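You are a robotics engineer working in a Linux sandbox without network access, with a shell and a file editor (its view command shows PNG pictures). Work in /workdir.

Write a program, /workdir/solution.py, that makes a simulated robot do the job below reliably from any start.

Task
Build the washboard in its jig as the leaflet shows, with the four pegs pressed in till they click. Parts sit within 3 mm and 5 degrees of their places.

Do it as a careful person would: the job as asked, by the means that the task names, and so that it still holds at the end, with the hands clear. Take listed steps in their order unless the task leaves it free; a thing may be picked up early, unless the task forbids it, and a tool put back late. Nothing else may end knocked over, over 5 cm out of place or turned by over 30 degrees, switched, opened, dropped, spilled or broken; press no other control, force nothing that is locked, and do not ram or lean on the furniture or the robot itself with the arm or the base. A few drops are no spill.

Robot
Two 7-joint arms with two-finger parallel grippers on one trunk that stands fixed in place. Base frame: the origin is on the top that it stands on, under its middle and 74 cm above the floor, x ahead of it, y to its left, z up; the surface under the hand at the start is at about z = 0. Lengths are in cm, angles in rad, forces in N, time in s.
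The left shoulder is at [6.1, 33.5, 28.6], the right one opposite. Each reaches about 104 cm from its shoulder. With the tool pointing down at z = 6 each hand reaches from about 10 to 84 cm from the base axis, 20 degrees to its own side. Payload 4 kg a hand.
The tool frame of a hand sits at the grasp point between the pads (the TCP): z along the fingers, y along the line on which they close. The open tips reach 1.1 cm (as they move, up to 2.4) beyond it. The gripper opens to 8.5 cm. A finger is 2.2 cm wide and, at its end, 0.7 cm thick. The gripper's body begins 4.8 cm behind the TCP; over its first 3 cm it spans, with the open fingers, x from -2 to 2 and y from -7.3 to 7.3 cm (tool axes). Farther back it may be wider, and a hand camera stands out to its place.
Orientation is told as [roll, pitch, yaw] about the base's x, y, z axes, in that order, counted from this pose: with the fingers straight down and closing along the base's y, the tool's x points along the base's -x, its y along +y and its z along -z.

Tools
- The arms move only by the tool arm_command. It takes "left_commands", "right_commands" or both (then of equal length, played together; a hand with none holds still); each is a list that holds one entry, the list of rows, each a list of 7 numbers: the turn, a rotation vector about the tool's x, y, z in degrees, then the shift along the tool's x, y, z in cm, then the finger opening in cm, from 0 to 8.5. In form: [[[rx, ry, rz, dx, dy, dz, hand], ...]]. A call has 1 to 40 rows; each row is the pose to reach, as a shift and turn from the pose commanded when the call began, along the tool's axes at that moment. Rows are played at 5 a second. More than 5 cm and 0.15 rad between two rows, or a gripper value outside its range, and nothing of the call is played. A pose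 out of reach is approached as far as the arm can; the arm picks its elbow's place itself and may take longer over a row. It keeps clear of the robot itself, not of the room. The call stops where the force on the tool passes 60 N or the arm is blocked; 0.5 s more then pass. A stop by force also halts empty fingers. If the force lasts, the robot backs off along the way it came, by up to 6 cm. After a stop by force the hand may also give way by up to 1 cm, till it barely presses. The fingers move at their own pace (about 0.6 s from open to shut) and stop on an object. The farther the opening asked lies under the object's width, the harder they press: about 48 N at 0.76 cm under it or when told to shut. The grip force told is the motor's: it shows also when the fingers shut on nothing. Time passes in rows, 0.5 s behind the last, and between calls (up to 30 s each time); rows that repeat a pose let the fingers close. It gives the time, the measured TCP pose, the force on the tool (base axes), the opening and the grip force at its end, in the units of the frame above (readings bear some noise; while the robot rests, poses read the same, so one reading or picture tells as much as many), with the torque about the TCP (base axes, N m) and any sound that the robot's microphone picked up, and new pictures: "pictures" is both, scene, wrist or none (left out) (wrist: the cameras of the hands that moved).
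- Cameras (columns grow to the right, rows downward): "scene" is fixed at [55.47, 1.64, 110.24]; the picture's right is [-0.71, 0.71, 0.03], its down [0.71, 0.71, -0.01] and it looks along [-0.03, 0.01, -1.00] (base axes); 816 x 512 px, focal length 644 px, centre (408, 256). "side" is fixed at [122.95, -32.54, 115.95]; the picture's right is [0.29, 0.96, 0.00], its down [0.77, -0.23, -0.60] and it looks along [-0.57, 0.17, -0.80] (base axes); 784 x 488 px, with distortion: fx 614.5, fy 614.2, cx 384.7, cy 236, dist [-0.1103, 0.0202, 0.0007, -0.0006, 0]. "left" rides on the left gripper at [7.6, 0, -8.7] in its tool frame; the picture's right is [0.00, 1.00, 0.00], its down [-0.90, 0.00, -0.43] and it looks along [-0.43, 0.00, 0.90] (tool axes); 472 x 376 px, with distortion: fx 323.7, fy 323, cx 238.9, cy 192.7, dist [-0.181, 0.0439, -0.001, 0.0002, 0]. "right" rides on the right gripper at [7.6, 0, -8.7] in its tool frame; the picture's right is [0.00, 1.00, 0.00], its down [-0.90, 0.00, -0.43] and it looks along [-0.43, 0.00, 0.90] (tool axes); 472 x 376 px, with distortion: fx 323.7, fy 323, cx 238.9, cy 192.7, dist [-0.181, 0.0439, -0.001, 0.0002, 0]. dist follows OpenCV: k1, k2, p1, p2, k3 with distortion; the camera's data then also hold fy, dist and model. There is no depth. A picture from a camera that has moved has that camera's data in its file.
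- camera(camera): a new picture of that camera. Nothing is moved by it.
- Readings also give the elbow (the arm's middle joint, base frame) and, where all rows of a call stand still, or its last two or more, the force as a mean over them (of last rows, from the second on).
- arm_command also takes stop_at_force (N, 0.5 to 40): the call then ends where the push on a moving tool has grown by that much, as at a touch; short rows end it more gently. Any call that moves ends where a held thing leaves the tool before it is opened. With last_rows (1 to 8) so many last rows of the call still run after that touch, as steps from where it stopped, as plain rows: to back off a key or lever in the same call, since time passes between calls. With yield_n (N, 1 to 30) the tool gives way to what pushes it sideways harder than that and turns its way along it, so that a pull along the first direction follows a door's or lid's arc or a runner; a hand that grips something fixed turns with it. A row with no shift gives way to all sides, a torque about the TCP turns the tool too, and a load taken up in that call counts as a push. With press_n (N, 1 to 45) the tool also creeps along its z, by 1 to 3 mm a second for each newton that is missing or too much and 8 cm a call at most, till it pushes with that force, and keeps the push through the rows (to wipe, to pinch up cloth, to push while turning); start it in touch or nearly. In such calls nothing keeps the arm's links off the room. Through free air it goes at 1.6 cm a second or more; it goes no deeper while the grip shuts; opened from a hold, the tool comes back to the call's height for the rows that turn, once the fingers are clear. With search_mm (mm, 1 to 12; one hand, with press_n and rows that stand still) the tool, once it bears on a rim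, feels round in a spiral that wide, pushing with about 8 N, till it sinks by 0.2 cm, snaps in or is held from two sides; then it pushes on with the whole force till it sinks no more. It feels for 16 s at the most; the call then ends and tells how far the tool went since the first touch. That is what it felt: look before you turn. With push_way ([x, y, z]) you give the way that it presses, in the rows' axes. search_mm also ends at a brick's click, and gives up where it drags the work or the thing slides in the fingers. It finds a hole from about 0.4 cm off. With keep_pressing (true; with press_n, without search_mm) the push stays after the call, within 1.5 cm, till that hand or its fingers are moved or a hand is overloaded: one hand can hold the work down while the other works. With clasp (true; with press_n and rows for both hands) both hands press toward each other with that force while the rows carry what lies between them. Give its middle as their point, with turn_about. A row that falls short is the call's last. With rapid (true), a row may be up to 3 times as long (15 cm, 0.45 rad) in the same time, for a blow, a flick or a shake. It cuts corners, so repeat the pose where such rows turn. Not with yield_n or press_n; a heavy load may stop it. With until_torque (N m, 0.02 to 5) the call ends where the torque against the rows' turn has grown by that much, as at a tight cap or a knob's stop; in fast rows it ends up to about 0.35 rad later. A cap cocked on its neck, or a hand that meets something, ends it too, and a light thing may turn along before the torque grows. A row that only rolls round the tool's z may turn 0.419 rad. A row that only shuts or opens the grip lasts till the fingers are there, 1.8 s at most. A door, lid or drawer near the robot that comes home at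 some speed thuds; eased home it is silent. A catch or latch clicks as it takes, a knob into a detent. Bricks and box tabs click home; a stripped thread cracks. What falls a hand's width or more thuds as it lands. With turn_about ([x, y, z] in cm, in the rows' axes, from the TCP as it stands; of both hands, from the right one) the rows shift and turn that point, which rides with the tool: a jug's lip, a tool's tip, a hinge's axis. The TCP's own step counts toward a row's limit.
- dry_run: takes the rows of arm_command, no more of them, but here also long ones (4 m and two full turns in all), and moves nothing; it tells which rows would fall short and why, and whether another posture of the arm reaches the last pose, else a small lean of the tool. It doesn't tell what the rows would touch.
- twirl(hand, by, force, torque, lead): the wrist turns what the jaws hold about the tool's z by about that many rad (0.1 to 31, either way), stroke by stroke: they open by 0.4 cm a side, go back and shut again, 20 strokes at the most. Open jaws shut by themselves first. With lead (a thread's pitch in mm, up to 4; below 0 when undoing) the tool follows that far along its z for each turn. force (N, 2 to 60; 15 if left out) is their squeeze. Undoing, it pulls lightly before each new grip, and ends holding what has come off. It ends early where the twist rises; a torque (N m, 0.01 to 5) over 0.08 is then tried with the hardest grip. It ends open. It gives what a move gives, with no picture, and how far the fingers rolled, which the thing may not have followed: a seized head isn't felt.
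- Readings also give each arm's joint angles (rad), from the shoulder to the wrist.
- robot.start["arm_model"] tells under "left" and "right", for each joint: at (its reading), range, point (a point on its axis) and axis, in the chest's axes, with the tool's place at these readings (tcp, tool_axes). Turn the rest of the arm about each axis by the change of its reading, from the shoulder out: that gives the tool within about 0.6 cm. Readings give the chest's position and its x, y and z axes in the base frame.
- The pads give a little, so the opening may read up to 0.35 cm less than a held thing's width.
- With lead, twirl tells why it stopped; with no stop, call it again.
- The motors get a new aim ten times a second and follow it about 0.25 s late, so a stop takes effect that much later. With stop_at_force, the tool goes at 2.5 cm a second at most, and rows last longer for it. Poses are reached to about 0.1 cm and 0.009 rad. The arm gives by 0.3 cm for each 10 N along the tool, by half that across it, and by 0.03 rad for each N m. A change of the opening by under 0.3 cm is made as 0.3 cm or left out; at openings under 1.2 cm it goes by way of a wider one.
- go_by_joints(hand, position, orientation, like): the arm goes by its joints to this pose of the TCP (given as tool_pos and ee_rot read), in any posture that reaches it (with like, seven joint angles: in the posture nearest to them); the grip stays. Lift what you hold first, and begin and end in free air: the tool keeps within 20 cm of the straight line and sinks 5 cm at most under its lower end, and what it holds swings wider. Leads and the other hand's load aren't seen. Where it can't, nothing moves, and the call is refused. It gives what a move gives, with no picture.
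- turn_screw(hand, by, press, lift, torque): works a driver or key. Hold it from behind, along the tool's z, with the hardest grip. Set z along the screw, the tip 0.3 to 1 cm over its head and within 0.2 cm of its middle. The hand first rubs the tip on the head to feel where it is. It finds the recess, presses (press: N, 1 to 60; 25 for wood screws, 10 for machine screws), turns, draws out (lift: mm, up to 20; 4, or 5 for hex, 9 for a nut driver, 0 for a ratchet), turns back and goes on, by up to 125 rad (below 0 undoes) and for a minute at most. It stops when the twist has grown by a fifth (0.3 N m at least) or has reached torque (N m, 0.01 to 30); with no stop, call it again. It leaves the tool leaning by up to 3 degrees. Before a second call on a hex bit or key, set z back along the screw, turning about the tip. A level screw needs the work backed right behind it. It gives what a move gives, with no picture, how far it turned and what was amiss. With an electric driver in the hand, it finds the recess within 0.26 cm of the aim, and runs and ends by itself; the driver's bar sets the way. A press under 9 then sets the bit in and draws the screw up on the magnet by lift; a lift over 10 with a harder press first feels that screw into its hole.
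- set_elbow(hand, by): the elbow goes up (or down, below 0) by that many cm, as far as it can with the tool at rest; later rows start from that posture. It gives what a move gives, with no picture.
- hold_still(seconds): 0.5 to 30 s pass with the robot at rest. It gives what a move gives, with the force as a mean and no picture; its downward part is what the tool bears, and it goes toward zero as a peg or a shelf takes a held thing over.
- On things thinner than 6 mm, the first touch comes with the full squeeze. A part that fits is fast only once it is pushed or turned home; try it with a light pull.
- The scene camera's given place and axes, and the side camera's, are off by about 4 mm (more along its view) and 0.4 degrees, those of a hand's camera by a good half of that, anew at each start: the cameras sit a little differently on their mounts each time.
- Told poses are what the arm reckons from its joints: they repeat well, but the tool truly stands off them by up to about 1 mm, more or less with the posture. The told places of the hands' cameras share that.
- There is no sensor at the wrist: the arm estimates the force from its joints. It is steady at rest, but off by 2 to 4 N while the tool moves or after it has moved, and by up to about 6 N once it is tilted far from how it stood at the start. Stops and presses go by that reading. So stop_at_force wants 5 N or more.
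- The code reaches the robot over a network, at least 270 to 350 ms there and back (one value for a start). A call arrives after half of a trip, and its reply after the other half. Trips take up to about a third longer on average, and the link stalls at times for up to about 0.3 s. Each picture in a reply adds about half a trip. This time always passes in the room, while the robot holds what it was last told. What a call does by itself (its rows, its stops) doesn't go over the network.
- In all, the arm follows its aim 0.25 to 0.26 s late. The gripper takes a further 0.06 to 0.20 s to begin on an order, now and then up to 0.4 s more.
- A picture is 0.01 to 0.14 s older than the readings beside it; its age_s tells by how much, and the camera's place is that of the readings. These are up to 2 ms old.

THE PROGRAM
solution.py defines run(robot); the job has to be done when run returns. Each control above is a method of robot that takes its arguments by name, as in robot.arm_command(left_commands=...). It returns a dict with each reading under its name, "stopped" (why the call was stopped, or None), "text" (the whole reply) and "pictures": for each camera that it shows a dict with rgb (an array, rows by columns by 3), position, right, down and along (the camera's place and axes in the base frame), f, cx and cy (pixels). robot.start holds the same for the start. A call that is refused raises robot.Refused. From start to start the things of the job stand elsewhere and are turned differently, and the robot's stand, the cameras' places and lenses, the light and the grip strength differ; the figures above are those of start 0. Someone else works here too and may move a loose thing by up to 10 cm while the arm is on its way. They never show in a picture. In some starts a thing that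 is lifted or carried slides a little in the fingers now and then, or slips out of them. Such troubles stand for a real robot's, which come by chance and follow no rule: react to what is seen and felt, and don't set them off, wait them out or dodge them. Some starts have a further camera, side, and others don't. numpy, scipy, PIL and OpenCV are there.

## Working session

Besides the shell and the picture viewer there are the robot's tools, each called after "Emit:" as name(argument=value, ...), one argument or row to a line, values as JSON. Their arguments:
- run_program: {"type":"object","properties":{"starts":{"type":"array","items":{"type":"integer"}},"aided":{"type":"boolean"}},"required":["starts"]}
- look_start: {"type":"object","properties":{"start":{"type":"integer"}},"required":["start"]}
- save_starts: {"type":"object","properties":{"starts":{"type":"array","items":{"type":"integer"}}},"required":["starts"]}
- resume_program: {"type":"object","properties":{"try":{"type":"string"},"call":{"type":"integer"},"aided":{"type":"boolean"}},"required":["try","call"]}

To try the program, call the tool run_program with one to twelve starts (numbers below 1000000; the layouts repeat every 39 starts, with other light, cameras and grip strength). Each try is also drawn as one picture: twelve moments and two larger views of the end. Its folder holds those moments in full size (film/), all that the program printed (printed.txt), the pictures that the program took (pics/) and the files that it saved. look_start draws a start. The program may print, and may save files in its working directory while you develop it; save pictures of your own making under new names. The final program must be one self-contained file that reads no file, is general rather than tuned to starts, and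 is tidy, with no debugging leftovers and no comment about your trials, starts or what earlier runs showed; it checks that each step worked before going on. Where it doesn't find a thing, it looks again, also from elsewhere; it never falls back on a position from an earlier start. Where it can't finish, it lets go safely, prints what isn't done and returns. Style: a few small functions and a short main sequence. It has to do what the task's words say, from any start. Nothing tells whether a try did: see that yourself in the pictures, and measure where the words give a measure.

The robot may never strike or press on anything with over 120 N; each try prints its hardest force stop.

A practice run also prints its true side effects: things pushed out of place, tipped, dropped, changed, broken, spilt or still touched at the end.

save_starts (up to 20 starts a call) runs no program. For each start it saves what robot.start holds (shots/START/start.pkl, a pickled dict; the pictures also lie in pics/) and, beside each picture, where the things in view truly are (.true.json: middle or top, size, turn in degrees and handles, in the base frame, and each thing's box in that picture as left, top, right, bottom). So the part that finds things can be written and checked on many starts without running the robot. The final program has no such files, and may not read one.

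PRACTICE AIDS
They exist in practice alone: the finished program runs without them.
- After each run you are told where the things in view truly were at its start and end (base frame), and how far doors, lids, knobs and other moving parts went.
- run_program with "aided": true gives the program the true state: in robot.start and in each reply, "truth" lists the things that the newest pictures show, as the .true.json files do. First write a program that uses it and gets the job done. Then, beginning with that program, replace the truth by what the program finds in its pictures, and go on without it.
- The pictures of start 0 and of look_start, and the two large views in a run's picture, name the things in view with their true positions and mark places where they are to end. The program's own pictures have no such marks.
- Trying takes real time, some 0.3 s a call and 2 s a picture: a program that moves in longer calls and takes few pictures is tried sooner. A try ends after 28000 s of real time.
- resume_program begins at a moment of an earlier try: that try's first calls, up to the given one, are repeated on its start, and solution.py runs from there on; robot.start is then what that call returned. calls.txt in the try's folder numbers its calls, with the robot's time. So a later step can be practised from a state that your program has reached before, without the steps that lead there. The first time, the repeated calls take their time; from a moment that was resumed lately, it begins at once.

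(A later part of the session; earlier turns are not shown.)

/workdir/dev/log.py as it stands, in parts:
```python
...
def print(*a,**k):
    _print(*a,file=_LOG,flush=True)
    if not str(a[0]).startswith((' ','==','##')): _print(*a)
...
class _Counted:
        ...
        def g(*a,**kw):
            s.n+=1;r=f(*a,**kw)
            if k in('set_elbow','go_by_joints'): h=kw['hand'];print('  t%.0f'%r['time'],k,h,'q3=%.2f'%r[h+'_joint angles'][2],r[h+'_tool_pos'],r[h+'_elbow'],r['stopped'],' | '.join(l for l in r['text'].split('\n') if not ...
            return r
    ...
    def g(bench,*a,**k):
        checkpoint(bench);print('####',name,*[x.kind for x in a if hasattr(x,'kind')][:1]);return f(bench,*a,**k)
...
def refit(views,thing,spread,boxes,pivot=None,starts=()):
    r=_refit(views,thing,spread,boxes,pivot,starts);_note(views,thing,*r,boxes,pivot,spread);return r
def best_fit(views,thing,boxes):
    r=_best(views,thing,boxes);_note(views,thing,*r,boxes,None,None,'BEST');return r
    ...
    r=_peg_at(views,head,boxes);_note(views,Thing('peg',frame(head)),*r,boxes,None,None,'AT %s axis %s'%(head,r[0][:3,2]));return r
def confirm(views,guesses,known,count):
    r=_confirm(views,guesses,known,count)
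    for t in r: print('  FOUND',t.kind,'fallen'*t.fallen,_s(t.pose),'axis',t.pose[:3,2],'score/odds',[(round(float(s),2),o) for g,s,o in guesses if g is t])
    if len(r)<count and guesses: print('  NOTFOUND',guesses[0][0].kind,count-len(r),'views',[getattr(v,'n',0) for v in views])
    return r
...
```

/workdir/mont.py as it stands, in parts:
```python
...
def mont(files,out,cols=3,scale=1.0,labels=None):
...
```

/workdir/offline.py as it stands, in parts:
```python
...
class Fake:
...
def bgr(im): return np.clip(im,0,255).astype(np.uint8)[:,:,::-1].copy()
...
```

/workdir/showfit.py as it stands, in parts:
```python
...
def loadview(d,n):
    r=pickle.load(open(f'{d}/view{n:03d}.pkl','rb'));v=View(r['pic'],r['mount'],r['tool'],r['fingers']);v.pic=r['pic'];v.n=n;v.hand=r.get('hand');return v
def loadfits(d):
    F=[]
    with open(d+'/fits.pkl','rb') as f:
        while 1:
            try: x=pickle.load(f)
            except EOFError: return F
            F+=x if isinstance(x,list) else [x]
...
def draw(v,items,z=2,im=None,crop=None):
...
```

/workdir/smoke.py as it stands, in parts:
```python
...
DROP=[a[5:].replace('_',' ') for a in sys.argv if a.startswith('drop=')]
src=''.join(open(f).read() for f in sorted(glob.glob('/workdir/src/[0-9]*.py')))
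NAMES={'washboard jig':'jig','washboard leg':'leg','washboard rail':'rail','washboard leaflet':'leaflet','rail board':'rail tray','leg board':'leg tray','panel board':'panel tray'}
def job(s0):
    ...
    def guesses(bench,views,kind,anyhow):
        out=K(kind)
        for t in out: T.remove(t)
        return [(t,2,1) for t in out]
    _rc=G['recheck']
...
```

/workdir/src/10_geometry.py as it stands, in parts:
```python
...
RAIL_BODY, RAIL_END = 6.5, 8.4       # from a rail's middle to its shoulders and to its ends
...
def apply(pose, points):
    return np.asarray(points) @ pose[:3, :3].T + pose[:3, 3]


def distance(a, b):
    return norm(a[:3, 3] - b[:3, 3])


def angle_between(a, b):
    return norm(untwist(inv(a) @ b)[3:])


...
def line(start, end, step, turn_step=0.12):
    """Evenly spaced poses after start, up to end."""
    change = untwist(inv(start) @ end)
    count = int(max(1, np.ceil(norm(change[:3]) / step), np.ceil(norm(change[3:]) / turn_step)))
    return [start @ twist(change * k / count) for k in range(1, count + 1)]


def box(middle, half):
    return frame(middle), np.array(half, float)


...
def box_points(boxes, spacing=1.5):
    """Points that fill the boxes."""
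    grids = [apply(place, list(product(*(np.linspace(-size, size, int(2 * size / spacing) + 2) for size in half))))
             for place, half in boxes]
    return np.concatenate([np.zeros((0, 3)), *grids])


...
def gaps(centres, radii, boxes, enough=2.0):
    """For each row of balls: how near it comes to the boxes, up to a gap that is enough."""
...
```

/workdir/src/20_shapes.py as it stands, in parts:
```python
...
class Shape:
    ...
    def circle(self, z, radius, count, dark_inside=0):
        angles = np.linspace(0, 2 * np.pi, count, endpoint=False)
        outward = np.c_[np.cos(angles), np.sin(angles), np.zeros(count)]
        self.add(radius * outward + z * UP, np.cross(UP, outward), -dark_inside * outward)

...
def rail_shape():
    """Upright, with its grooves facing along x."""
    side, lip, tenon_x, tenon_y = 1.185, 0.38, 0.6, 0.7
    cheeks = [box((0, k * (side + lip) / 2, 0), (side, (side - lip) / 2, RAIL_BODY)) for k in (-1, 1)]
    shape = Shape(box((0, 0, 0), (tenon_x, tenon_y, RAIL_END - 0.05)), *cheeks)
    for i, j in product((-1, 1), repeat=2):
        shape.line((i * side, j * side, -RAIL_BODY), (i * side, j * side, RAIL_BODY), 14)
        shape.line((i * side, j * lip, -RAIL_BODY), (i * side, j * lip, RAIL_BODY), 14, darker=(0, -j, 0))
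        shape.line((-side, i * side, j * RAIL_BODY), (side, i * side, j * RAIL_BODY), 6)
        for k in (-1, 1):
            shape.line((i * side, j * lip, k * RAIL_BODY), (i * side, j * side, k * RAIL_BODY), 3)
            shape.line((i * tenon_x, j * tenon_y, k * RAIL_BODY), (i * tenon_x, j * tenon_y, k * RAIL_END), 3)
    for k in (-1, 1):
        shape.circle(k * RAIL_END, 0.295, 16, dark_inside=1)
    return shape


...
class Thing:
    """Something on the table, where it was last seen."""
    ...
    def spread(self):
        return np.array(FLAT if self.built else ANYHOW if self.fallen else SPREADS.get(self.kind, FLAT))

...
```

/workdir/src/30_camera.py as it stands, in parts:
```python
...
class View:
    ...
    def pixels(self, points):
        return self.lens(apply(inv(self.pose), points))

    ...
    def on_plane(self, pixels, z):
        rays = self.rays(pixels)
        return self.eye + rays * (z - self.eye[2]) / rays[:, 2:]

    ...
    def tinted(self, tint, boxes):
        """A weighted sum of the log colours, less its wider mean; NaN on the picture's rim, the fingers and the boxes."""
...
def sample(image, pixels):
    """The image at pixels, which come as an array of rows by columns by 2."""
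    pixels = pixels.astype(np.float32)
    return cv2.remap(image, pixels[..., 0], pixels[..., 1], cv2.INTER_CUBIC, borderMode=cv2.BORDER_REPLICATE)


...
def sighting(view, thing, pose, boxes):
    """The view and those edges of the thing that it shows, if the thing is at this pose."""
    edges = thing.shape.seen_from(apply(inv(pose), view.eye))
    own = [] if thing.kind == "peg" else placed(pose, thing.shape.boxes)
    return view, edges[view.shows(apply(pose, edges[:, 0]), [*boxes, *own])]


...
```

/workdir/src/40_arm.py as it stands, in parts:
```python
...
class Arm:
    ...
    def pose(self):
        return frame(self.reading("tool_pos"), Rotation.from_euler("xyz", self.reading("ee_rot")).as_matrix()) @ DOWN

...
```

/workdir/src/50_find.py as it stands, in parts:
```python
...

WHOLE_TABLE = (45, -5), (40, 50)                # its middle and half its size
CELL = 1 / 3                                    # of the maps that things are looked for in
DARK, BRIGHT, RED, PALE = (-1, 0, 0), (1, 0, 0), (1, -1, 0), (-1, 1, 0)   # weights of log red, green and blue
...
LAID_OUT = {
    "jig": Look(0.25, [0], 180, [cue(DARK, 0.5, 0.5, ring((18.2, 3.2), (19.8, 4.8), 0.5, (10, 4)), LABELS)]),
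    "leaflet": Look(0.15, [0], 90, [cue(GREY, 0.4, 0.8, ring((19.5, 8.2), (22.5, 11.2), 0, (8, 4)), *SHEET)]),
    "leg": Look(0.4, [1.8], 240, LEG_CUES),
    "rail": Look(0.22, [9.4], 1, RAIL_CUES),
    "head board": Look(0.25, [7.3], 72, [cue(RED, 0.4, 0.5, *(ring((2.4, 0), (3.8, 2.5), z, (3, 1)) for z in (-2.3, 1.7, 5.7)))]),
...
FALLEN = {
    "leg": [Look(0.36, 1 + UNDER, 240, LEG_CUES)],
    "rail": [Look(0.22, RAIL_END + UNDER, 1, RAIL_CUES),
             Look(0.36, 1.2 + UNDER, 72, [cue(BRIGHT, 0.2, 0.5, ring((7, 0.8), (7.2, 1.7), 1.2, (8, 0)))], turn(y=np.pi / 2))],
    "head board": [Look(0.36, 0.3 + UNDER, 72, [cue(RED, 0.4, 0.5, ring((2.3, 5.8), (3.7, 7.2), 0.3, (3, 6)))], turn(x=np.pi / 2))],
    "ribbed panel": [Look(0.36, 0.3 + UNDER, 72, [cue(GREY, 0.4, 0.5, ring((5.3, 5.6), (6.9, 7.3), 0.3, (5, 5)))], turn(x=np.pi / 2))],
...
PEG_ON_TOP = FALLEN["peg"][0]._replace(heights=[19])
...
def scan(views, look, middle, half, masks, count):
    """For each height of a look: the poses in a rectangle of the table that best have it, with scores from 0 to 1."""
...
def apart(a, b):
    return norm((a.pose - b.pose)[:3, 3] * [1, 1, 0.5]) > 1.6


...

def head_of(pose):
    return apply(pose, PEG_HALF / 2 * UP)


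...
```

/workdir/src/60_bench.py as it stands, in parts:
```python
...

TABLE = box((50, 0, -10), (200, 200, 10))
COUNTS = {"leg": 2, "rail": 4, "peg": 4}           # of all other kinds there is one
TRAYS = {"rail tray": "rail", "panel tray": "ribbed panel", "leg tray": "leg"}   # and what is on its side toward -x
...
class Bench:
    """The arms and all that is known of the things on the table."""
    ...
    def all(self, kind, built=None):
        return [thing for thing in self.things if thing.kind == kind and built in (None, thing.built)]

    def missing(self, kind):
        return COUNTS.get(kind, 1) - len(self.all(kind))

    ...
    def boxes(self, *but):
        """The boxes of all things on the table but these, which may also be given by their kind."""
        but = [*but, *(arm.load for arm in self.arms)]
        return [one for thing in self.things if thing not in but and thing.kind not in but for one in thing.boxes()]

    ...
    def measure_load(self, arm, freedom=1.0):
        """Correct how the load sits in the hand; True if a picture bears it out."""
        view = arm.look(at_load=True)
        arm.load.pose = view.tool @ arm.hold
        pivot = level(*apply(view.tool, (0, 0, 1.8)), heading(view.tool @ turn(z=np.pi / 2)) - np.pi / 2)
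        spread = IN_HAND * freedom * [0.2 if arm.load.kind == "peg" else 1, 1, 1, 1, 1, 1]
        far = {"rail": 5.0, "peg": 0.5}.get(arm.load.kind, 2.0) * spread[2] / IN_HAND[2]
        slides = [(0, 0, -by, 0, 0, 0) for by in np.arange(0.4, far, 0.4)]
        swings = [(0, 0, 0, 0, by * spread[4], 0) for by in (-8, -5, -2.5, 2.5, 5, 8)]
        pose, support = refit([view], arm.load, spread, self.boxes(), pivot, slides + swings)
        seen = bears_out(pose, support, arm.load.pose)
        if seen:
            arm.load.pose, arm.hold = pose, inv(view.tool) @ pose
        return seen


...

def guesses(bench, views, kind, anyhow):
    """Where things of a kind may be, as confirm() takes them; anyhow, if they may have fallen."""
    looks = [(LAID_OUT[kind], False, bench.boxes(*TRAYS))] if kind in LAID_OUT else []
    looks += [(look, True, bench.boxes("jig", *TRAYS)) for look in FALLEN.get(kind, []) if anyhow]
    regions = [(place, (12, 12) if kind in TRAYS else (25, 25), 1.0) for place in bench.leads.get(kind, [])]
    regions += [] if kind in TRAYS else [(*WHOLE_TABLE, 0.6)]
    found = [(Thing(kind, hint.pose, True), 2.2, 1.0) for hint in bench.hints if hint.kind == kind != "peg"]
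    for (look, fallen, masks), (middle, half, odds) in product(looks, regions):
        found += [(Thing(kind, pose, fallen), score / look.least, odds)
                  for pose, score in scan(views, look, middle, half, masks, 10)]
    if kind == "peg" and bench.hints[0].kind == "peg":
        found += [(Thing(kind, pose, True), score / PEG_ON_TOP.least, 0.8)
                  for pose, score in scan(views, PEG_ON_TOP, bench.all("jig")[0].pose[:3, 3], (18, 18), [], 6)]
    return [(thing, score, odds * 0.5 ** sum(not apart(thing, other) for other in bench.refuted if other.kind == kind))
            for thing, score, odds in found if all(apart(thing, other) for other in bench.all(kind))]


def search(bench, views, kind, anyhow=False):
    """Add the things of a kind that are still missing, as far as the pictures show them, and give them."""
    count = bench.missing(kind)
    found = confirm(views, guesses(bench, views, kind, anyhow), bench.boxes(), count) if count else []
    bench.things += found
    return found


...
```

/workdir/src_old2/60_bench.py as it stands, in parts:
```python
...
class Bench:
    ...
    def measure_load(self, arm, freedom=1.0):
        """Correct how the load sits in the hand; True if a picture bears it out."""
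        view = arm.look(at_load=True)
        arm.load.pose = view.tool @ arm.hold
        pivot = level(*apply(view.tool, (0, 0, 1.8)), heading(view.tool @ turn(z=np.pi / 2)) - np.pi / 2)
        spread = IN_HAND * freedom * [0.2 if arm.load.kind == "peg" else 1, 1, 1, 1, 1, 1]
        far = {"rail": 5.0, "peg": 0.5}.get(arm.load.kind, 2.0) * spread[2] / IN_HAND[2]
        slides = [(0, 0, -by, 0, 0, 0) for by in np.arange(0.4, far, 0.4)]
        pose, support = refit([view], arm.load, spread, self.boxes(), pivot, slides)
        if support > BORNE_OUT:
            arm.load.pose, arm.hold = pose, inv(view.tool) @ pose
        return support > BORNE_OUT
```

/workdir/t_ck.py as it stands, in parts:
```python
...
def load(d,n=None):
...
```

```bash
cd /workdir; export OMP_NUM_THREADS=1; python3 - <<'E'
from showfit import *
d='runs/026_start59';F=loadfits(d)
ims=[];L=[]
for k in (85,86,87,88):
    f=F[k-1]
    for n in f['views'][:3 if k==85 else 1]:
        ims.append(draw(loadview(d,n),[(Thing(f['kind'],f['pose']),f['pose'],f['boxes'])],1.1));L.append('%d v%d'%(k,n))
mont(ims,'v/a.png',3,1,L)
E
```

```text
(no output)
```

View /workdir/v/a.png

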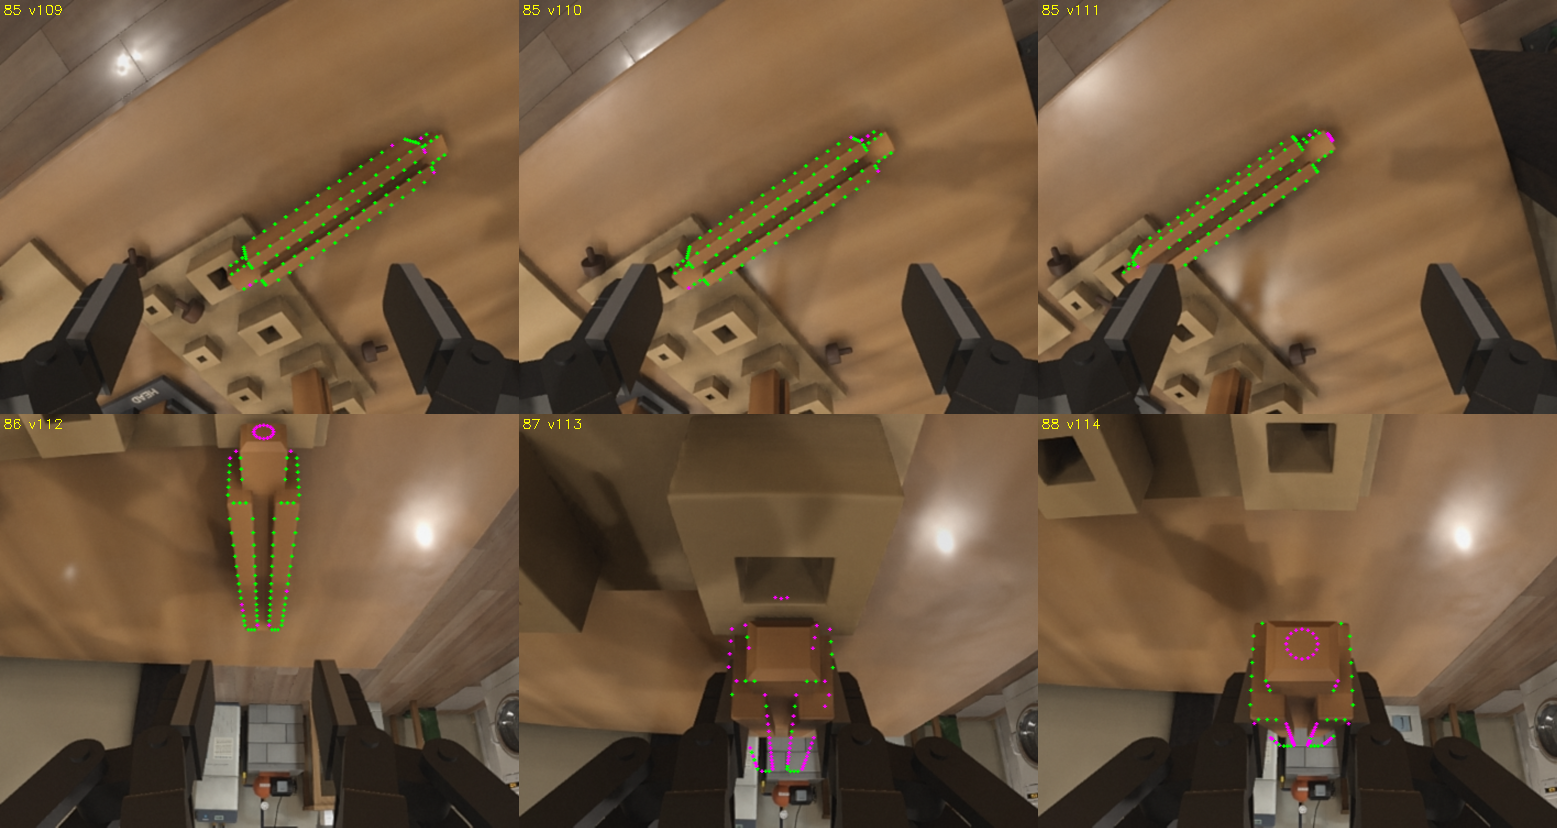

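```bash
cd /workdir; export OMP_NUM_THREADS=1; cat > ckpt.py <<'E'
"""dev: a Bench from a checkpoint of a logged run"""
from showfit import *
import re
def bench_at(d,n):
    st=pickle.load(open(f'{d}/ck{n:03d}.pkl','rb'));s=int(d.split('start')[1]);b=Bench(Fake(s))
    vars(b).update(st.get('bench',{}))
    for k in('refuted','hints'): setattr(b,k,[Thing(*x) for x in getattr(b,k)])
    for k,x in st['things']:
        t=Thing(k,x['pose']);vars(t).update(x);b.things.append(t)
    for a,x in zip(b.arms,st['arms']):
        vars(a).update(x);a.load=None if x['load'] is None else b.things[x['load']]
    return b
def surveys(d):
    """(checkpoint, first view number) of each survey"""
    L=open(d+'/log.txt').read().split('\n');out=[]
    for i,l in enumerate(L):
        if l.startswith('#### survey'):
            ck=int(L[i-1].split()[2]);V=[]
            for m in L[i+1:]:
                if m.startswith('####'): break
                x=re.search(r'views \[([\d, ]+)\]',m)
                if x and (v:=eval(x[1])) not in V: V.append(v)
            out.append((ck,V))
    return out
E
cat > t_guess.py <<'E'
from ckpt import *
d='runs/026_start59';T=np.array([59.4,-44.2])
for ck,VS in surveys(d)[2:6]:
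    for ns in VS:
        b=bench_at(d,ck);V=[loadview(d,n) for n in ns];t0=time.time()
        G=sorted(guesses(b,V,'rail',True),key=lambda g:-g[1]*g[2])
        print(ck,ns[0],'%.0fs'%(time.time()-t0),b.leads.get('rail'),' '.join('#%d:%.2f(z%.1f,e%.1f)'%(k,s,t.pose[2,3],norm(t.pose[:2,3]-T)) for k,(t,s,o) in enumerate(G) if norm(t.pose[:2,3]-T)<3 and t.pose[2,3]<5)[:130],'top',np.array([g[1] for g in G[:12:3]]))
E
python3 t_guess.py; python3 - <<'E'
from ckpt import *
ims=[bgr(Fake(s).start['pictures']['scene']['rgb']) for s in (59,12,5,56)]
ims=[cv2.resize(i,(760,476)) for i in ims]
mont(ims,'v/a.png',2,1,['20','12','5','17'])
E
```

```text
180 57 5s [array([ 58.07, -32.9 ,  16.42])] #12:2.36(z4.4,e1.5) #20:2.25(z4.4,e1.8) #28:2.18(z2.1,e3.0) #31:2.11(z1.2,e0.7) #32:2.09(z2.1,e0.5) #53:1.96(z3.2,e1.0) #130:2.27( top [2.52 2.46 2.41 2.4 ]
271 89 6s [array([ 46.22, -35.56,   6.44]), array([ 58.07, -32.9 ,  16.42])] #43:1.90(z1.2,e2.5) #46:1.89(z3.2,e2.3) #55:1.86(z3.2,e2.3) #56:1.85(z3.2,e0.7) #252:1.84(z1.2,e3.0) #260:1.81(z3.2,e2.2) top [2.72 2.56 2.46 2.4 ]
271 99 6s [array([ 46.22, -35.56,   6.44]), array([ 58.07, -32.9 ,  16.42])] #1:2.72(z1.2,e0.4) #2:2.65(z1.2,e0.3) #4:2.51(z2.1,e0.4) #8:2.49(z4.4,e1.3) #10:2.48(z4.4,e3.0) #11:2.48(z3.2,e0.6) #14:2.46(z4.4, top [2.74 2.55 2.51 2.48]
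365 117 6s [array([ 46.22, -35.56,   6.44]), array([ 58.07, -32.9 ,  16.42])]  top [2.74 2.69 2.57 2.53]
365 127 6s [array([ 46.22, -35.56,   6.44]), array([ 58.07, -32.9 ,  16.42])]  top [2.8  2.58 2.51 2.48]
365 137 6s [array([ 46.22, -35.56,   6.44]), array([ 58.07, -32.9 ,  16.42])]  top [2.59 2.54 2.53 2.51]
513 160 6s [array([ 59.37, -43.85,   3.02]), array([ 58.07, -32.9 ,  16.42])] #97:1.78(z1.2,e2.1) #134:1.69(z2.1,e2.0) #142:1.66(z2.1,e0.5) #156:1.63(z2.1,e2.0) #263:1.74(z2.1,e0.6) top [2.8  2.68 2.63 2.62]
```

View /workdir/v/a.png

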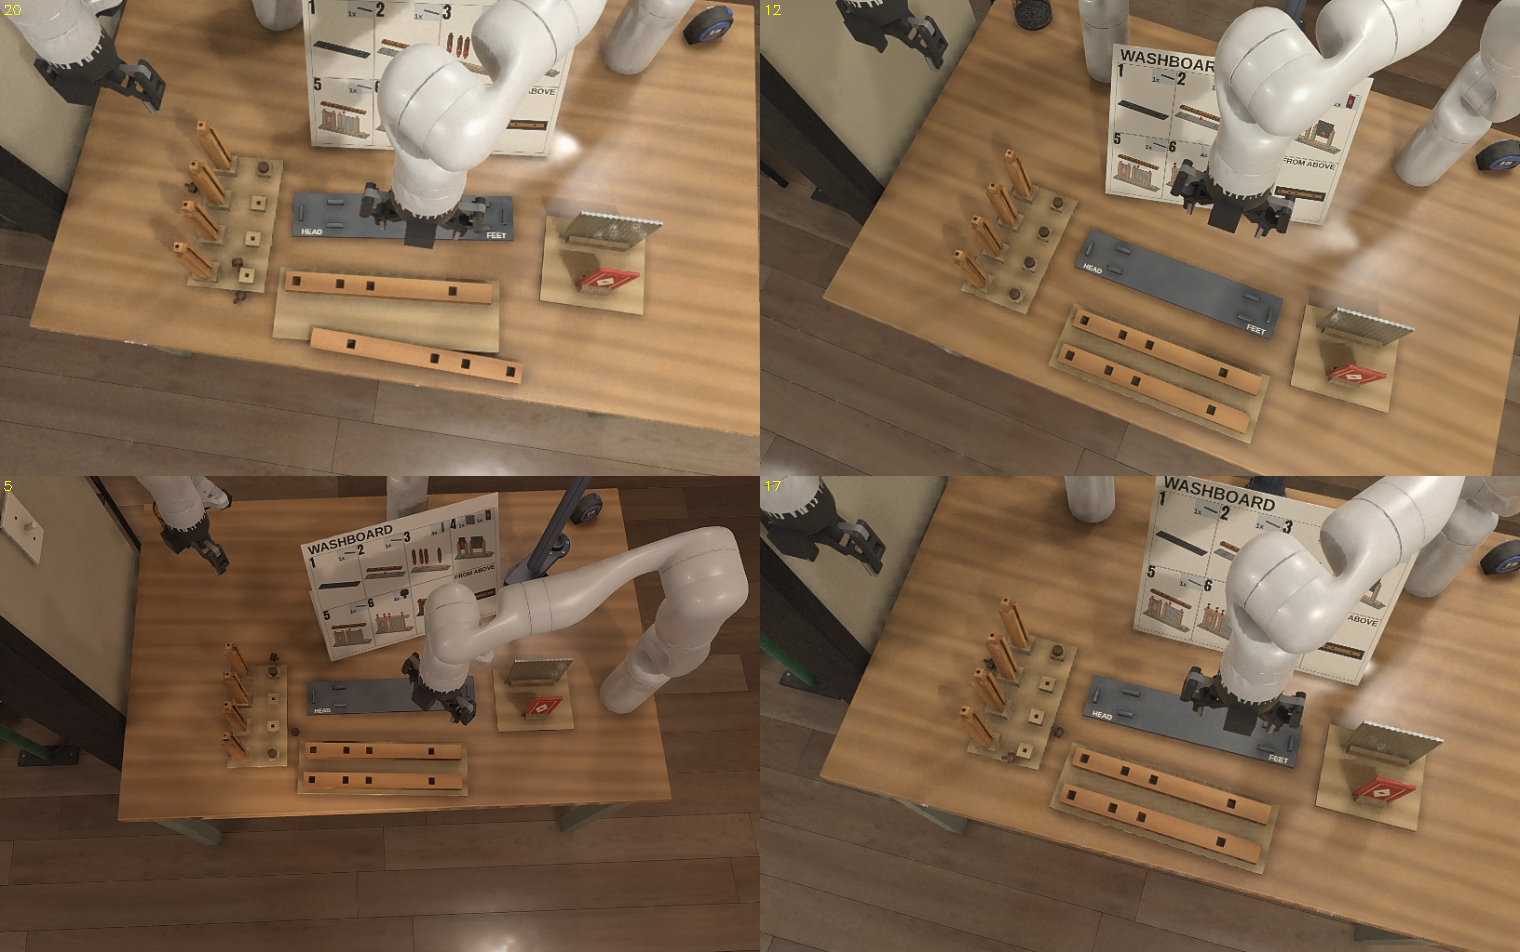

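```bash
cd /workdir; export OMP_NUM_THREADS=1; cat > t_chg.py <<'E'
from ckpt import *
d='runs/026_start59'
V0=[loadview(d,n) for n in range(1,11)];V=[loadview(d,n) for n in range(117,127)]
b=bench_at(d,365)
def change(v,w):
    g=np.dstack(np.indices(v.rgb.shape[:2])[::-1]).astype(float)
    p=w.pixels(v.on_plane(g,1).reshape(*g.shape[:2],3))
    dd=np.log(v.rgb+8)-np.log(sample(w.rgb,p)+8);dd-=np.median(dd,axis=(0,1))
    return np.abs(dd).sum(2)
ims=[]
for k in (5,6,7):
    ims+= [bgr(V0[k].pic['rgb']),bgr(V[k].pic['rgb']),cv2.cvtColor(np.clip(change(V[k],V0[k])*300,0,255).astype(np.uint8),cv2.COLOR_GRAY2BGR)]
    print(distance(V[k].pose,V0[k].pose),angle_between(V[k].pose,V0[k].pose))
mont(ims,'v/a.png',3,1,['']*9)
E
python3 t_chg.py
```

```text
0.09909855159536282 0.007937795931882078
0.1215084404111566 0.007100601144318404
0.1825925898992561 0.0049635903453368845
```

View /workdir/v/a.png

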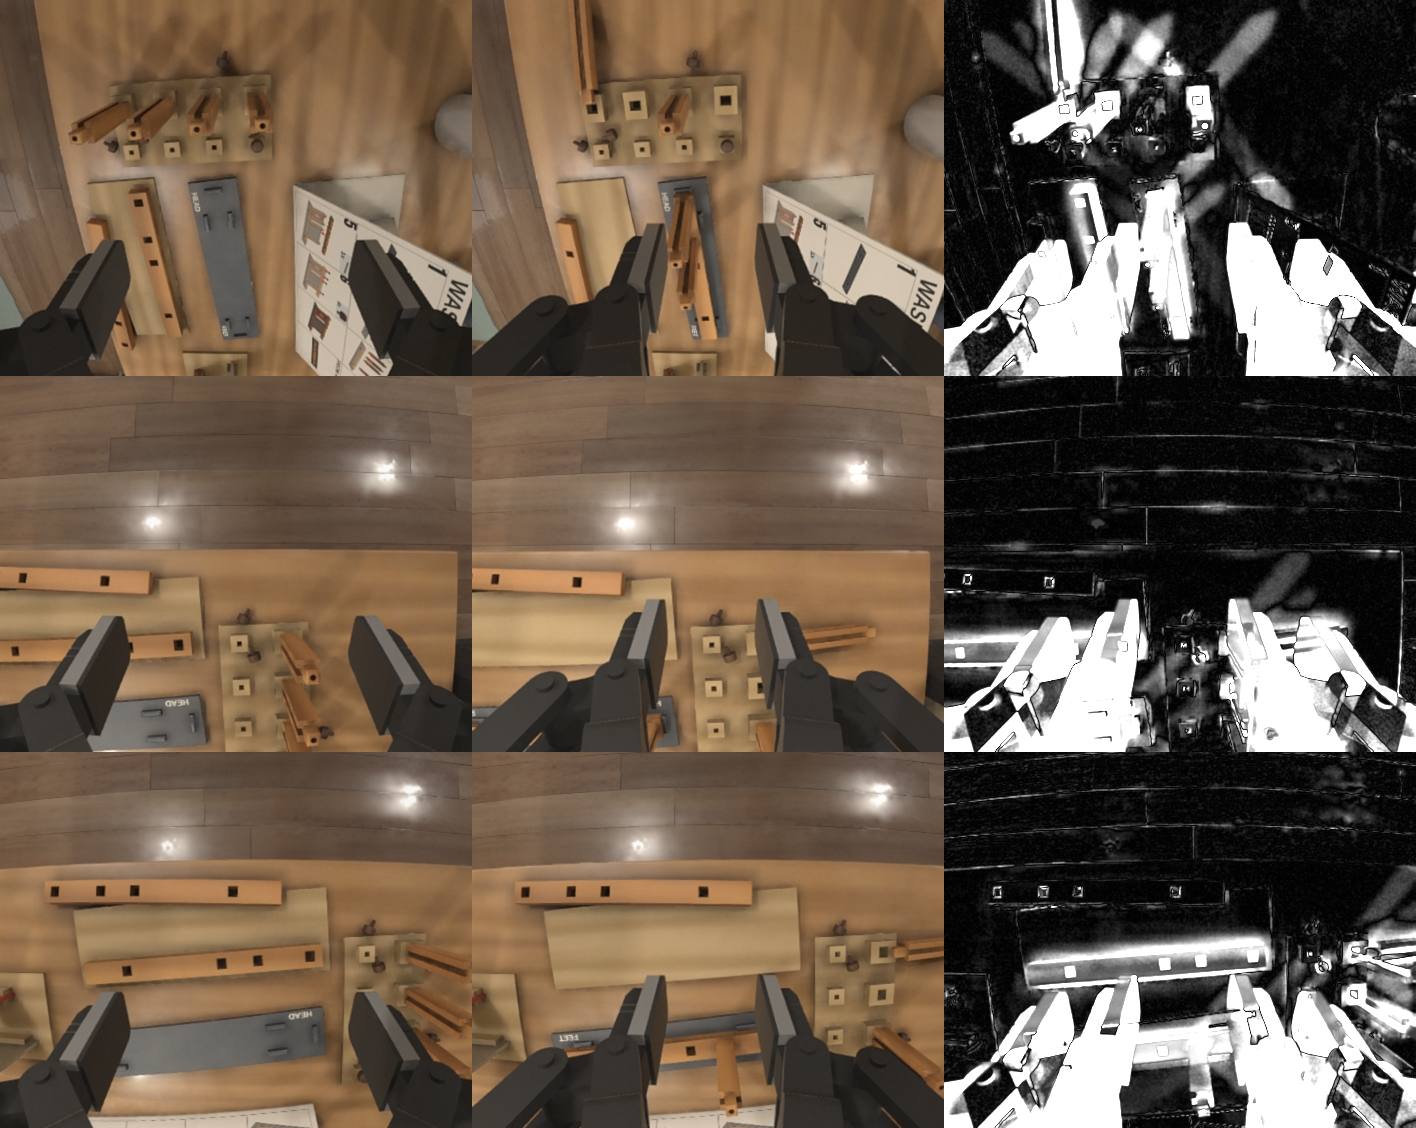

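```bash
cd /workdir; export OMP_NUM_THREADS=1; cat > t_guess.py <<'E'
from ckpt import *
def ground(V,z=2.4):
    g=np.dstack(np.meshgrid(np.arange(0,90,1/6),np.arange(-70,60,1/6),indexing='ij'));P=np.dstack([g,np.full(g.shape[:2],z)])
    L=[]
    for v in V:
        ok=np.isfinite(sample(v.tinted(DARK,[]),v.pixels(P)));L.append(np.where(ok[...,None],sample(v.rgb,v.pixels(P)),np.nan))
    return bgr(np.nan_to_num(np.nanmedian(L,axis=0)))
import warnings;warnings.simplefilter('ignore')
ims=[]
for d,ck,n0 in (('runs/026_start59',365,117),('runs/026_start59',180,57)):
    b=bench_at(d,ck);V=[loadview(d,n) for n in range(n0,n0+10)]
    G=sorted(guesses(b,V,'rail',True),key=lambda g:-g[1]*g[2]);im=ground(V)
    for k,(t,s,o) in enumerate(G[:60]):
        p=((apply(t.pose,[(0,0,-8),(0,0,8)])[:,:2]-(0,-70))*6).astype(int)[:,::-1]
        cv2.line(im,tuple(map(int,p[0])),tuple(map(int,p[1])),(0,255,0) if k<12 else (255,100,0),1);cv2.circle(im,tuple(map(int,p[0])),3,(0,0,255),1)
    ims.append(im)
mont(ims,'v/a.png',2,1,['',''])
E
python3 t_guess.py
```

```text
(no output)
```

View /workdir/v/a.png

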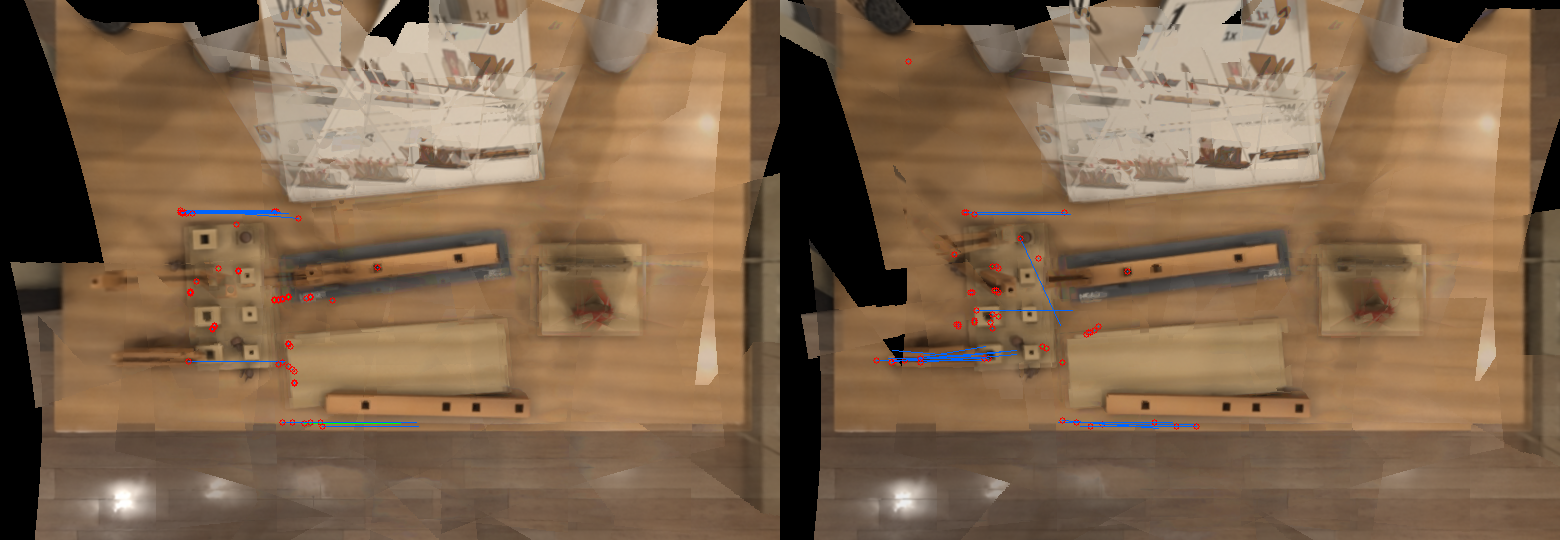

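```bash
cd /workdir; export OMP_NUM_THREADS=1; cat > t_vis.py <<'E'
from ckpt import *
from collections import defaultdict
R=defaultdict(list)
for d in sorted(glob.glob('runs/026_*')):
    F=loadfits(d);L=open(d+'/log.txt').read()
    for m in re.finditer(r'fit#(\d+) (.*?) INHAND.*sup ([\d.]+) .*delta \[(\S+) (\S+) (\S+) \| (\S+) (\S+) (\S+)\]',L):
        f=F[int(m[1])-1];v=loadview(d,f['views'][0]);t=Thing(f['kind'],f['prior'])
        n=len(sighting(v,t,t.pose,f['boxes'])[1]);N=len(sighting(v,t,t.pose,[])[1])
        R[f['kind']].append((n/max(N,1),n,abs(float(m[8])),float(m[3]),d[-2:]+'#'+m[1]))
for k,r in R.items():
    print(k,len(r),'share pct',np.percentile([x[0] for x in r],[0,5,25,50]),'n pct',np.percentile([x[1] for x in r],[0,5,25,50]))
    print('   big swings',[(x[4],round(x[0],2),x[1],x[2],x[3]) for x in r if x[2]>2.5][:14])
E
python3 t_vis.py
cat > t_built.py <<'E'
from ckpt import *
for d in sorted(glob.glob('runs/026_*')):
    for ck,VS in surveys(d)[1:5]:
        if not VS: continue
        b=bench_at(d,ck);V=[loadview(d,n) for n in VS[0]]
        print(d[-2:],ck,' '.join('%s%.2f'%(t.kind[:2],refit(V,t,t.spread,b.boxes(t))[1]) for t in b.things if t.built and t.kind!='peg'))
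E
python3 t_built.py
```

```text
leg 223 share pct [1. 1. 1. 1.] n pct [48. 50. 55. 68.]
   big swings [('46#100', 1.0, 48, 10.0, 0.85)]
rail 288 share pct [0.93 1.   1.   1.  ] n pct [58.   74.35 86.   92.  ]
   big swings [('39#27', 1.0, 89, 6.2, 0.7), ('39#30', 1.0, 70, 2.7, 0.71), ('39#33', 1.0, 90, 4.8, 0.67), ('39#36', 1.0, 88, 2.9, 0.63), ('59#87', 0.98, 92, 12.2, 0.62), ('59#88', 1.0, 95, 9.8, 0.3), ('59#89', 1.0, 95, 9.9, 0.3), ('59#90', 1.0, 95, 10.2, 0.29), ('59#177', 1.0, 78, 4.9, 0.51), ('59#191', 1.0, 86, 2.6, 0.44), ('59#211', 1.0, 94, 3.3, 0.46), ('59#213', 1.0, 93, 7.0, 0.33)]
head board 111 share pct [0.1  0.21 1.   1.  ] n pct [ 6. 13. 60. 62.]
   big swings [('44#77', 0.2, 9, 19.2, 0.35), ('51#76', 0.17, 10, 5.1, 1.0), ('51#89', 0.1, 6, 4.4, 1.0), ('51#108', 1.0, 60, 6.0, 0.75), ('51#109', 1.0, 62, 3.0, 0.94), ('51#136', 1.0, 62, 4.4, 1.0), ('51#155', 0.13, 8, 10.9, 0.99), ('51#157', 1.0, 60, 6.2, 0.93)]
ribbed panel 39 share pct [0.58 0.6  0.91 1.  ] n pct [ 65.   69.6 106.  116. ]
   big swings []
peg 156 share pct [0.27 0.53 0.92 1.  ] n pct [14.   19.75 33.   36.  ]
   big swings []
39 444 le0.48 le0.84 he0.00 ra0.67 ra0.65 ra0.88 ra0.81 ri0.00
39 606 le0.49 le0.77 he0.00 ra0.69 ra0.62 ra0.81 ra0.72 ri0.00
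39 709 le0.65 le0.93 he0.00 ra0.69 ra0.50 ra0.83 ra0.71 ri0.00
40 186 le0.94 ra0.86 ra0.76
40 533 le0.77 le0.95 he0.00 ra0.83 ra0.70 ra0.73 ra0.73 ri0.00
40 630 le0.24 le0.12 he0.00 ra0.26 ra0.22 ra0.37 ra0.24 ri0.00
40 701 le0.30 le0.14 he0.00 ra0.34 ra0.15 ra0.26 ra0.20 ri0.00
44 53 
44 746 le0.59 he0.89 ra0.74 ra0.81 ra0.77 ra0.84 ri0.85
44 875 le0.53 he0.00 ra0.61 ra0.83 ra0.73 ra0.85 ri0.00 le0.79
46 138 le0.74 ra0.79
46 497 le0.67 le0.88 he0.00 ra0.75 ra0.72 ra0.50 ra0.74 ri0.00
47 509 le0.92 le0.65 he0.00 ra0.62 ra0.69 ra0.68 ra0.68 ri0.00
47 595 le0.90 le0.61 he0.00 ra0.59 ra0.66 ra0.66 ra0.66 ri0.00
47 709 le0.83 le0.56 he0.00 ra0.55 ra0.69 ra0.65 ra0.69 ri0.00
50 391 le0.62 le0.95 he0.00 ra0.65 ra0.73 ra0.62 ra0.83 ri0.00
51 100 le1.00
51 707 le0.44 ra0.84 ra0.76 ra0.77 ra0.71
51 804 le0.76 ra0.75 ra0.66 ra0.75 ra0.70
51 852 le0.64 ra0.78 ra0.72 ra0.77 ra0.74
56 263 le0.59 ra0.77 ra0.76 ra0.72 ra0.75
56 301 le0.61 ra0.77 ra0.76 ra0.78 ra0.77
56 343 le0.75 ra0.76 ra0.79 ra0.79 ra0.75
56 383 le0.64 ra0.74 ra0.79 ra0.81 ra0.73
59 130 le0.97 ra0.87
59 180 le0.98 ra0.82
59 271 le0.94 ra0.72 ra0.82
59 365 le0.96 ra0.84 ra0.81
70 46 
70 94 
70 143 
70 189 
```

```bash
cd /workdir; cp -r src src_old3; python3 - <<'E'
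import re
def sub(f,a,b,n=1):
    p='/workdir/src/'+f;s=open(p).read();assert s.count(a)>=1,(f,a);assert n==0 or s.count(a)==n,(f,a,s.count(a));open(p,'w').write(s.replace(a,b))
# rail: hole at the top only
sub('20_shapes.py','''    """Upright, with its grooves facing along x."""''','''    """Upright, with its grooves facing along x; only its upper tenon has a hole for a peg."""''')
sub('20_shapes.py','''    for k in (-1, 1):
        shape.circle(k * RAIL_END, 0.295, 16, dark_inside=1)
''','''    shape.circle(RAIL_END, 0.295, 16, dark_inside=1)
''')
# in-hand
sub('60_bench.py','''        arm.load.pose = view.tool @ arm.hold
        pivot''','''        arm.load.pose = view.tool @ arm.hold
        shown, whole = (len(sighting(view, arm.load, arm.load.pose, boxes)[1]) for boxes in (self.boxes(), []))
        if shown < whole / 2:
            return True
        pivot''')
sub('60_bench.py','''        swings = [(0, 0, 0, 0, by * spread[4], 0) for by in (-8, -5, -2.5, 2.5, 5, 8)]
''','')
sub('60_bench.py','pivot, slides + swings)','pivot, slides)')
sub('60_bench.py','''"""Correct how the load sits in the hand; True if a picture bears it out."""''','''"""Correct how the load sits in the hand, unless it is hidden; False if the picture does not bear it out."""''')
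E
grep -n "def scan" -A22 src/50_find.py | head -5; cat t_fall.py | head -40
```

```text
69:def scan(views, look, middle, half, masks, count):
70-    """For each height of a look: the poses in a rectangle of the table that best have it, with scores from 0 to 1."""
71-    yaws = np.arange(look.headings) * 2 * np.pi / look.headings
72-    corner, (rows, columns) = np.subtract(middle[:2], half), (int(2 * size / CELL) for size in half)
73-    tints = [[view.tinted(tint, masks) / contrast for view in views] for tint, contrast, _, _ in look.cues]
from showfit import *
from t_ck import load
from multiprocessing import Pool
BRIGHT=(1,0,0)
def lifted(looks,by):
    h,turns,*cues=looks
    return (h+by,turns,*[(*c[:3],c[3]+by*UP) for c in cues])
LY={'rail':(turn(y=np.pi/2),(1.2,72,cue(BRIGHT,.2,.5,ring((7,.8),(7.2,1.7),2.4,(8,0)))),[(0,0,z,0,0,s) for z in (-1.5,1.5) for s in (0,np.pi/2)]+[(0,0,0,0,0,np.pi/2)]),
 'head board':(turn(x=np.pi/2),(.3,72,cue(RED,.4,.5,ring((2.3,5.8),(3.7,7.2),.6,(3,6)))),[]),
 'ribbed panel':(turn(x=np.pi/2),(.3,72,cue(GREY,.4,.5,ring((5.3,5.6),(6.9,7.3),.6,(5,5)))),[(0,0,0,0,np.pi/2,0)]),
 'leg':(np.eye(4),lifted(LOOKS['leg'],-.8),[])}
SP={'rail':(.5,.5,.5,.1,.1,.2),'leg':(.5,.5,.5,.2,.05,.05),'head board':(.5,.5,.5,.1,.1,.1),'ribbed panel':(.5,.5,.5,.1,.1,.1)}
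def fallen(views,kind,middle,known,mask):
    c=[]
    lie,looks,starts=LY[kind]
    for by in (0,.9,2,3.2): c+=[(p,sc,lie,starts) for p,sc in scan(views,lifted(looks,by),middle,(25,25),mask,5)]
    c=sorted(c,key=lambda c:-c[1])[:10]
    if kind=='rail':
        u=[]
        for by in (-1,0): u+=[(p,sc,np.eye(4),TRIES['rail'][1]) for p,sc in scan(views,lifted(LOOKS['rail'],by),middle,(25,25),mask,4)]
        c+=sorted(u,key=lambda c:-c[1])[:5]
    out=[]
    for p,sc,lie,starts in c:
        th=[Thing(kind,p@turn(y=t)@lie@twist(np.array(s,float))) for s in [np.zeros(6),*starts] for t in ((0,-.2,.2) if kind=='rail' and lie[2,2]<.5 else (0,))]
        pose,sup=max((fit(views,t,SP[kind],known) for t in th),key=lambda r:r[1])
        out.append((sc*sup,sc,sup,pose))
    res=[]
    for o in sorted(out,key=lambda o:-o[0]):
        if all(distance(o[3],r[3])>2.2 for r in res): res.append(o)
    return res
def job(s):
    d=rundir('025/%d'%s);b=load(d);I=pickle.load(open(d+'/info.pkl','rb'));V=[loadview(d,n) for n in I['survey']];out=[];ims=[]
    b.things=[t for t in b.things if t.kind in('jig','leaflet') or any(norm(t.pose[:3,3]-u['centre'])<.5 for u in I['truth'])]
    for kind in sys.argv[1:]:
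        kind=kind.replace('_',' ')
        T=[t for t in I['truth'] if NAMES.get(t['name'],t['name'])==kind and not any(norm(u.pose[:3,3]-t['centre'])<.5 for u in b.things)]
        if not T: continue
        t0=time.time();res=fallen(V,kind,np.mean([t['centre'][:2] for t in T],0)+[5,-4],b.boxes(),b.boxes(*b.all('jig')))
        out.append('%d %s (%d) %.0fs'%(s,kind,len(T),time.time()-t0))
        for m,sc,sup,p in res[:len(T)+2]:
```

```bash
cd /workdir; cat > ed.py <<'E'
def sub(f,a,b,n=1):
    p='/workdir/src/'+f if '/' not in f else f;s=open(p).read();assert s.count(a)>=1,(f,a);assert n==0 or s.count(a)==n,(f,a,s.count(a));open(p,'w').write(s.replace(a,b))
def cut(f,start,end,new):
    """replace from the text start up to (not including) the text end (None: end of file)"""
    p='/workdir/src/'+f;s=open(p).read();assert s.count(start)==1,(f,start,s.count(start));i=s.index(start);j=len(s) if end is None else s.index(end,i+1);open(p,'w').write(s[:i]+new+s[j:])
E
python3 - <<'E'
from ed import *
sub('60_bench.py','TABLE = box((50, 0, -10), (200, 200, 10))\n','')
sub('50_find.py','WHOLE_TABLE = ','TABLE = box((50, 0, -10), (200, 200, 10))\nWHOLE_TABLE = ')
cut('50_find.py','def confirm(','def head_of','''def credit(thing, boxes, slack):
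    """1 for a thing that may lie where it is; less if it would be in the air, or sunk into the table or the boxes."""
    if not thing.fallen or thing.kind == "peg":
        return 1
    return 1 if abs(gaps(box_points(thing.boxes(), 1)[None], 0, [TABLE, *boxes])[0]) < slack else 0.45


def surest(rated, count):
    """So many of the things with the highest ratings, no two in one place; each entry begins with rating and thing."""
    kept = []
    for entry in sorted(rated, key=lambda entry: -entry[0]):
        if len(kept) < count and all(apart(entry[1], other[1]) for other in kept):
            kept.append(entry)
    return kept


def confirm(views, guesses, known, count):
    """So many of the guesses, the surest first, as far as the edges in the pictures bear them out.

    A guess is a rating, a thing, and its score in units of the least merit. Pegs are too small for
    this: they are taken on their score.
    """
    finds = []
    for rating, thing, score in sorted(guesses, key=lambda guess: -guess[0]):
        if score > 1 and (len(finds) < count or rating > finds[-1][0]):
            thing.pose, support = (thing.pose, 1) if thing.kind == "peg" else best_fit(views, thing, known)
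            support *= credit(thing, known, 0.6)
            if score * support > 1:
                finds = surest([*finds, (rating * support, thing)], count)
    return [thing for _, thing in finds]


''')
cut('60_bench.py','def guesses(','def search(','''def guesses(bench, views, kind, anyhow):
    """Where things of a kind may be, as confirm() takes them; anyhow, if they may have fallen."""
    def rated(pose, fallen, score, odds):
        thing = Thing(kind, pose, fallen)
        doubts = sum(not apart(thing, other) for other in bench.refuted if other.kind == kind)
        new = all(apart(thing, other) for other in bench.all(kind))
        return score * odds * 0.5 ** doubts * credit(thing, boxes, 1.3) * new, thing, score * new

    boxes = bench.boxes()
    looks = [(LAID_OUT[kind], False, bench.boxes(*TRAYS))] if kind in LAID_OUT else []
    looks += [(look, True, bench.boxes("jig", *TRAYS)) for look in FALLEN.get(kind, []) if anyhow]
    regions = [(place, (12, 12) if kind in TRAYS else (25, 25), 1.0) for place in bench.leads.get(kind, [])]
    regions += [] if kind in TRAYS else [(*WHOLE_TABLE, 0.6)]
    found = [rated(hint.pose, True, 2.2, 1.0) for hint in bench.hints if hint.kind == kind != "peg"]
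    for look, fallen, masks in looks:
        found += surest([rated(pose, fallen, score / look.least, odds) for middle, half, odds in regions
                         for pose, score in scan(views, look, middle, half, masks, 12)], 5 + 3 * bench.missing(kind))
    if kind == "peg" and bench.hints[0].kind == "peg":
        found += [rated(pose, True, score / PEG_ON_TOP.least, 0.8)
                  for pose, score in scan(views, PEG_ON_TOP, bench.all("jig")[0].pose[:3, 3], (18, 18), [], 6)]
    return found


''')
E
sed -i 's/\[(round(float(s),2),o) for g,s,o in guesses if g is t\]/[(round(float(s),2),round(float(o),2)) for o,g,s in guesses if g is t]/; s/guesses\[0\]\[0\]\.kind/guesses[0][1].kind/' dev/log.py
sed -i 's/return \[(t,2,1) for t in out\]/return [(2,t,2) for t in out]/' smoke.py
cat > t_guess.py <<'E'
from ckpt import *
from multiprocessing import Pool
def job(a):
    d,ck,ns,kind=a
    b=bench_at(d,ck);V=[loadview(d,n) for n in ns];t0=time.time()
    if not b.missing(kind): return ''
    G=guesses(b,V,kind,True);t1=time.time();R=confirm(V,G,b.boxes(),b.missing(kind))
    return '%s %d %d %.0f+%.0fs %s'%(d[-2:],ck,ns[0],t1-t0,time.time()-t1,[(t.pose[:3,3].round(1).tolist(),t.pose[:3,2].round(1).tolist(),[(round(float(g[0]),1),round(float(g[2]),1)) for g in G if g[1] is t]) for t in R])
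J=[(d,ck,ns,k) for d,k,sl in (('runs/026_start59','rail',slice(2,9)),('runs/026_start51','rail',slice(1,2)),('runs/026_start56','head board',slice(1,2))) for ck,VS in surveys(d)[sl] for ns in VS]
with Pool(2) as P:
    for o in P.imap(job,J): print(o,flush=True)
E
export OMP_NUM_THREADS=1; python3 t_guess.py
```

```text
59 180 57 6+44s [([59.4, -44.1, 2.4], [-0.1, 1.0, 0.2], [(2.1, 2.1)])]
59 271 89 8+43s []
59 271 99 6+34s [([59.4, -44.2, 2.3], [-0.1, 1.0, 0.2], [(2.7, 2.7)])]



59 513 160 6+39s [([45.5, -21.8, 13.2], [0.0, -0.0, 1.0], [(2.8, 2.8)])]
59 552 173 5+45s []
59 552 183 6+39s [([59.5, -44.2, 2.3], [-0.1, 1.0, 0.2], [(2.7, 2.7)])]
59 858 261 7+54s []
59 858 271 7+51s []
59 858 281 7+52s []
59 966 291 7+48s [([45.8, -23.9, 8.3], [-0.0, -0.3, 1.0], [(3.0, 3.0)])]
51 100 29 5+42s [([60.5, -25.2, 1.2], [-1.0, 0.0, 0.0], [(2.7, 2.7)])]
56 263 81 3+21s [([44.7, 17.3, 1.6], [-1.0, -0.1, -0.1], [(2.4, 2.4)])]
```

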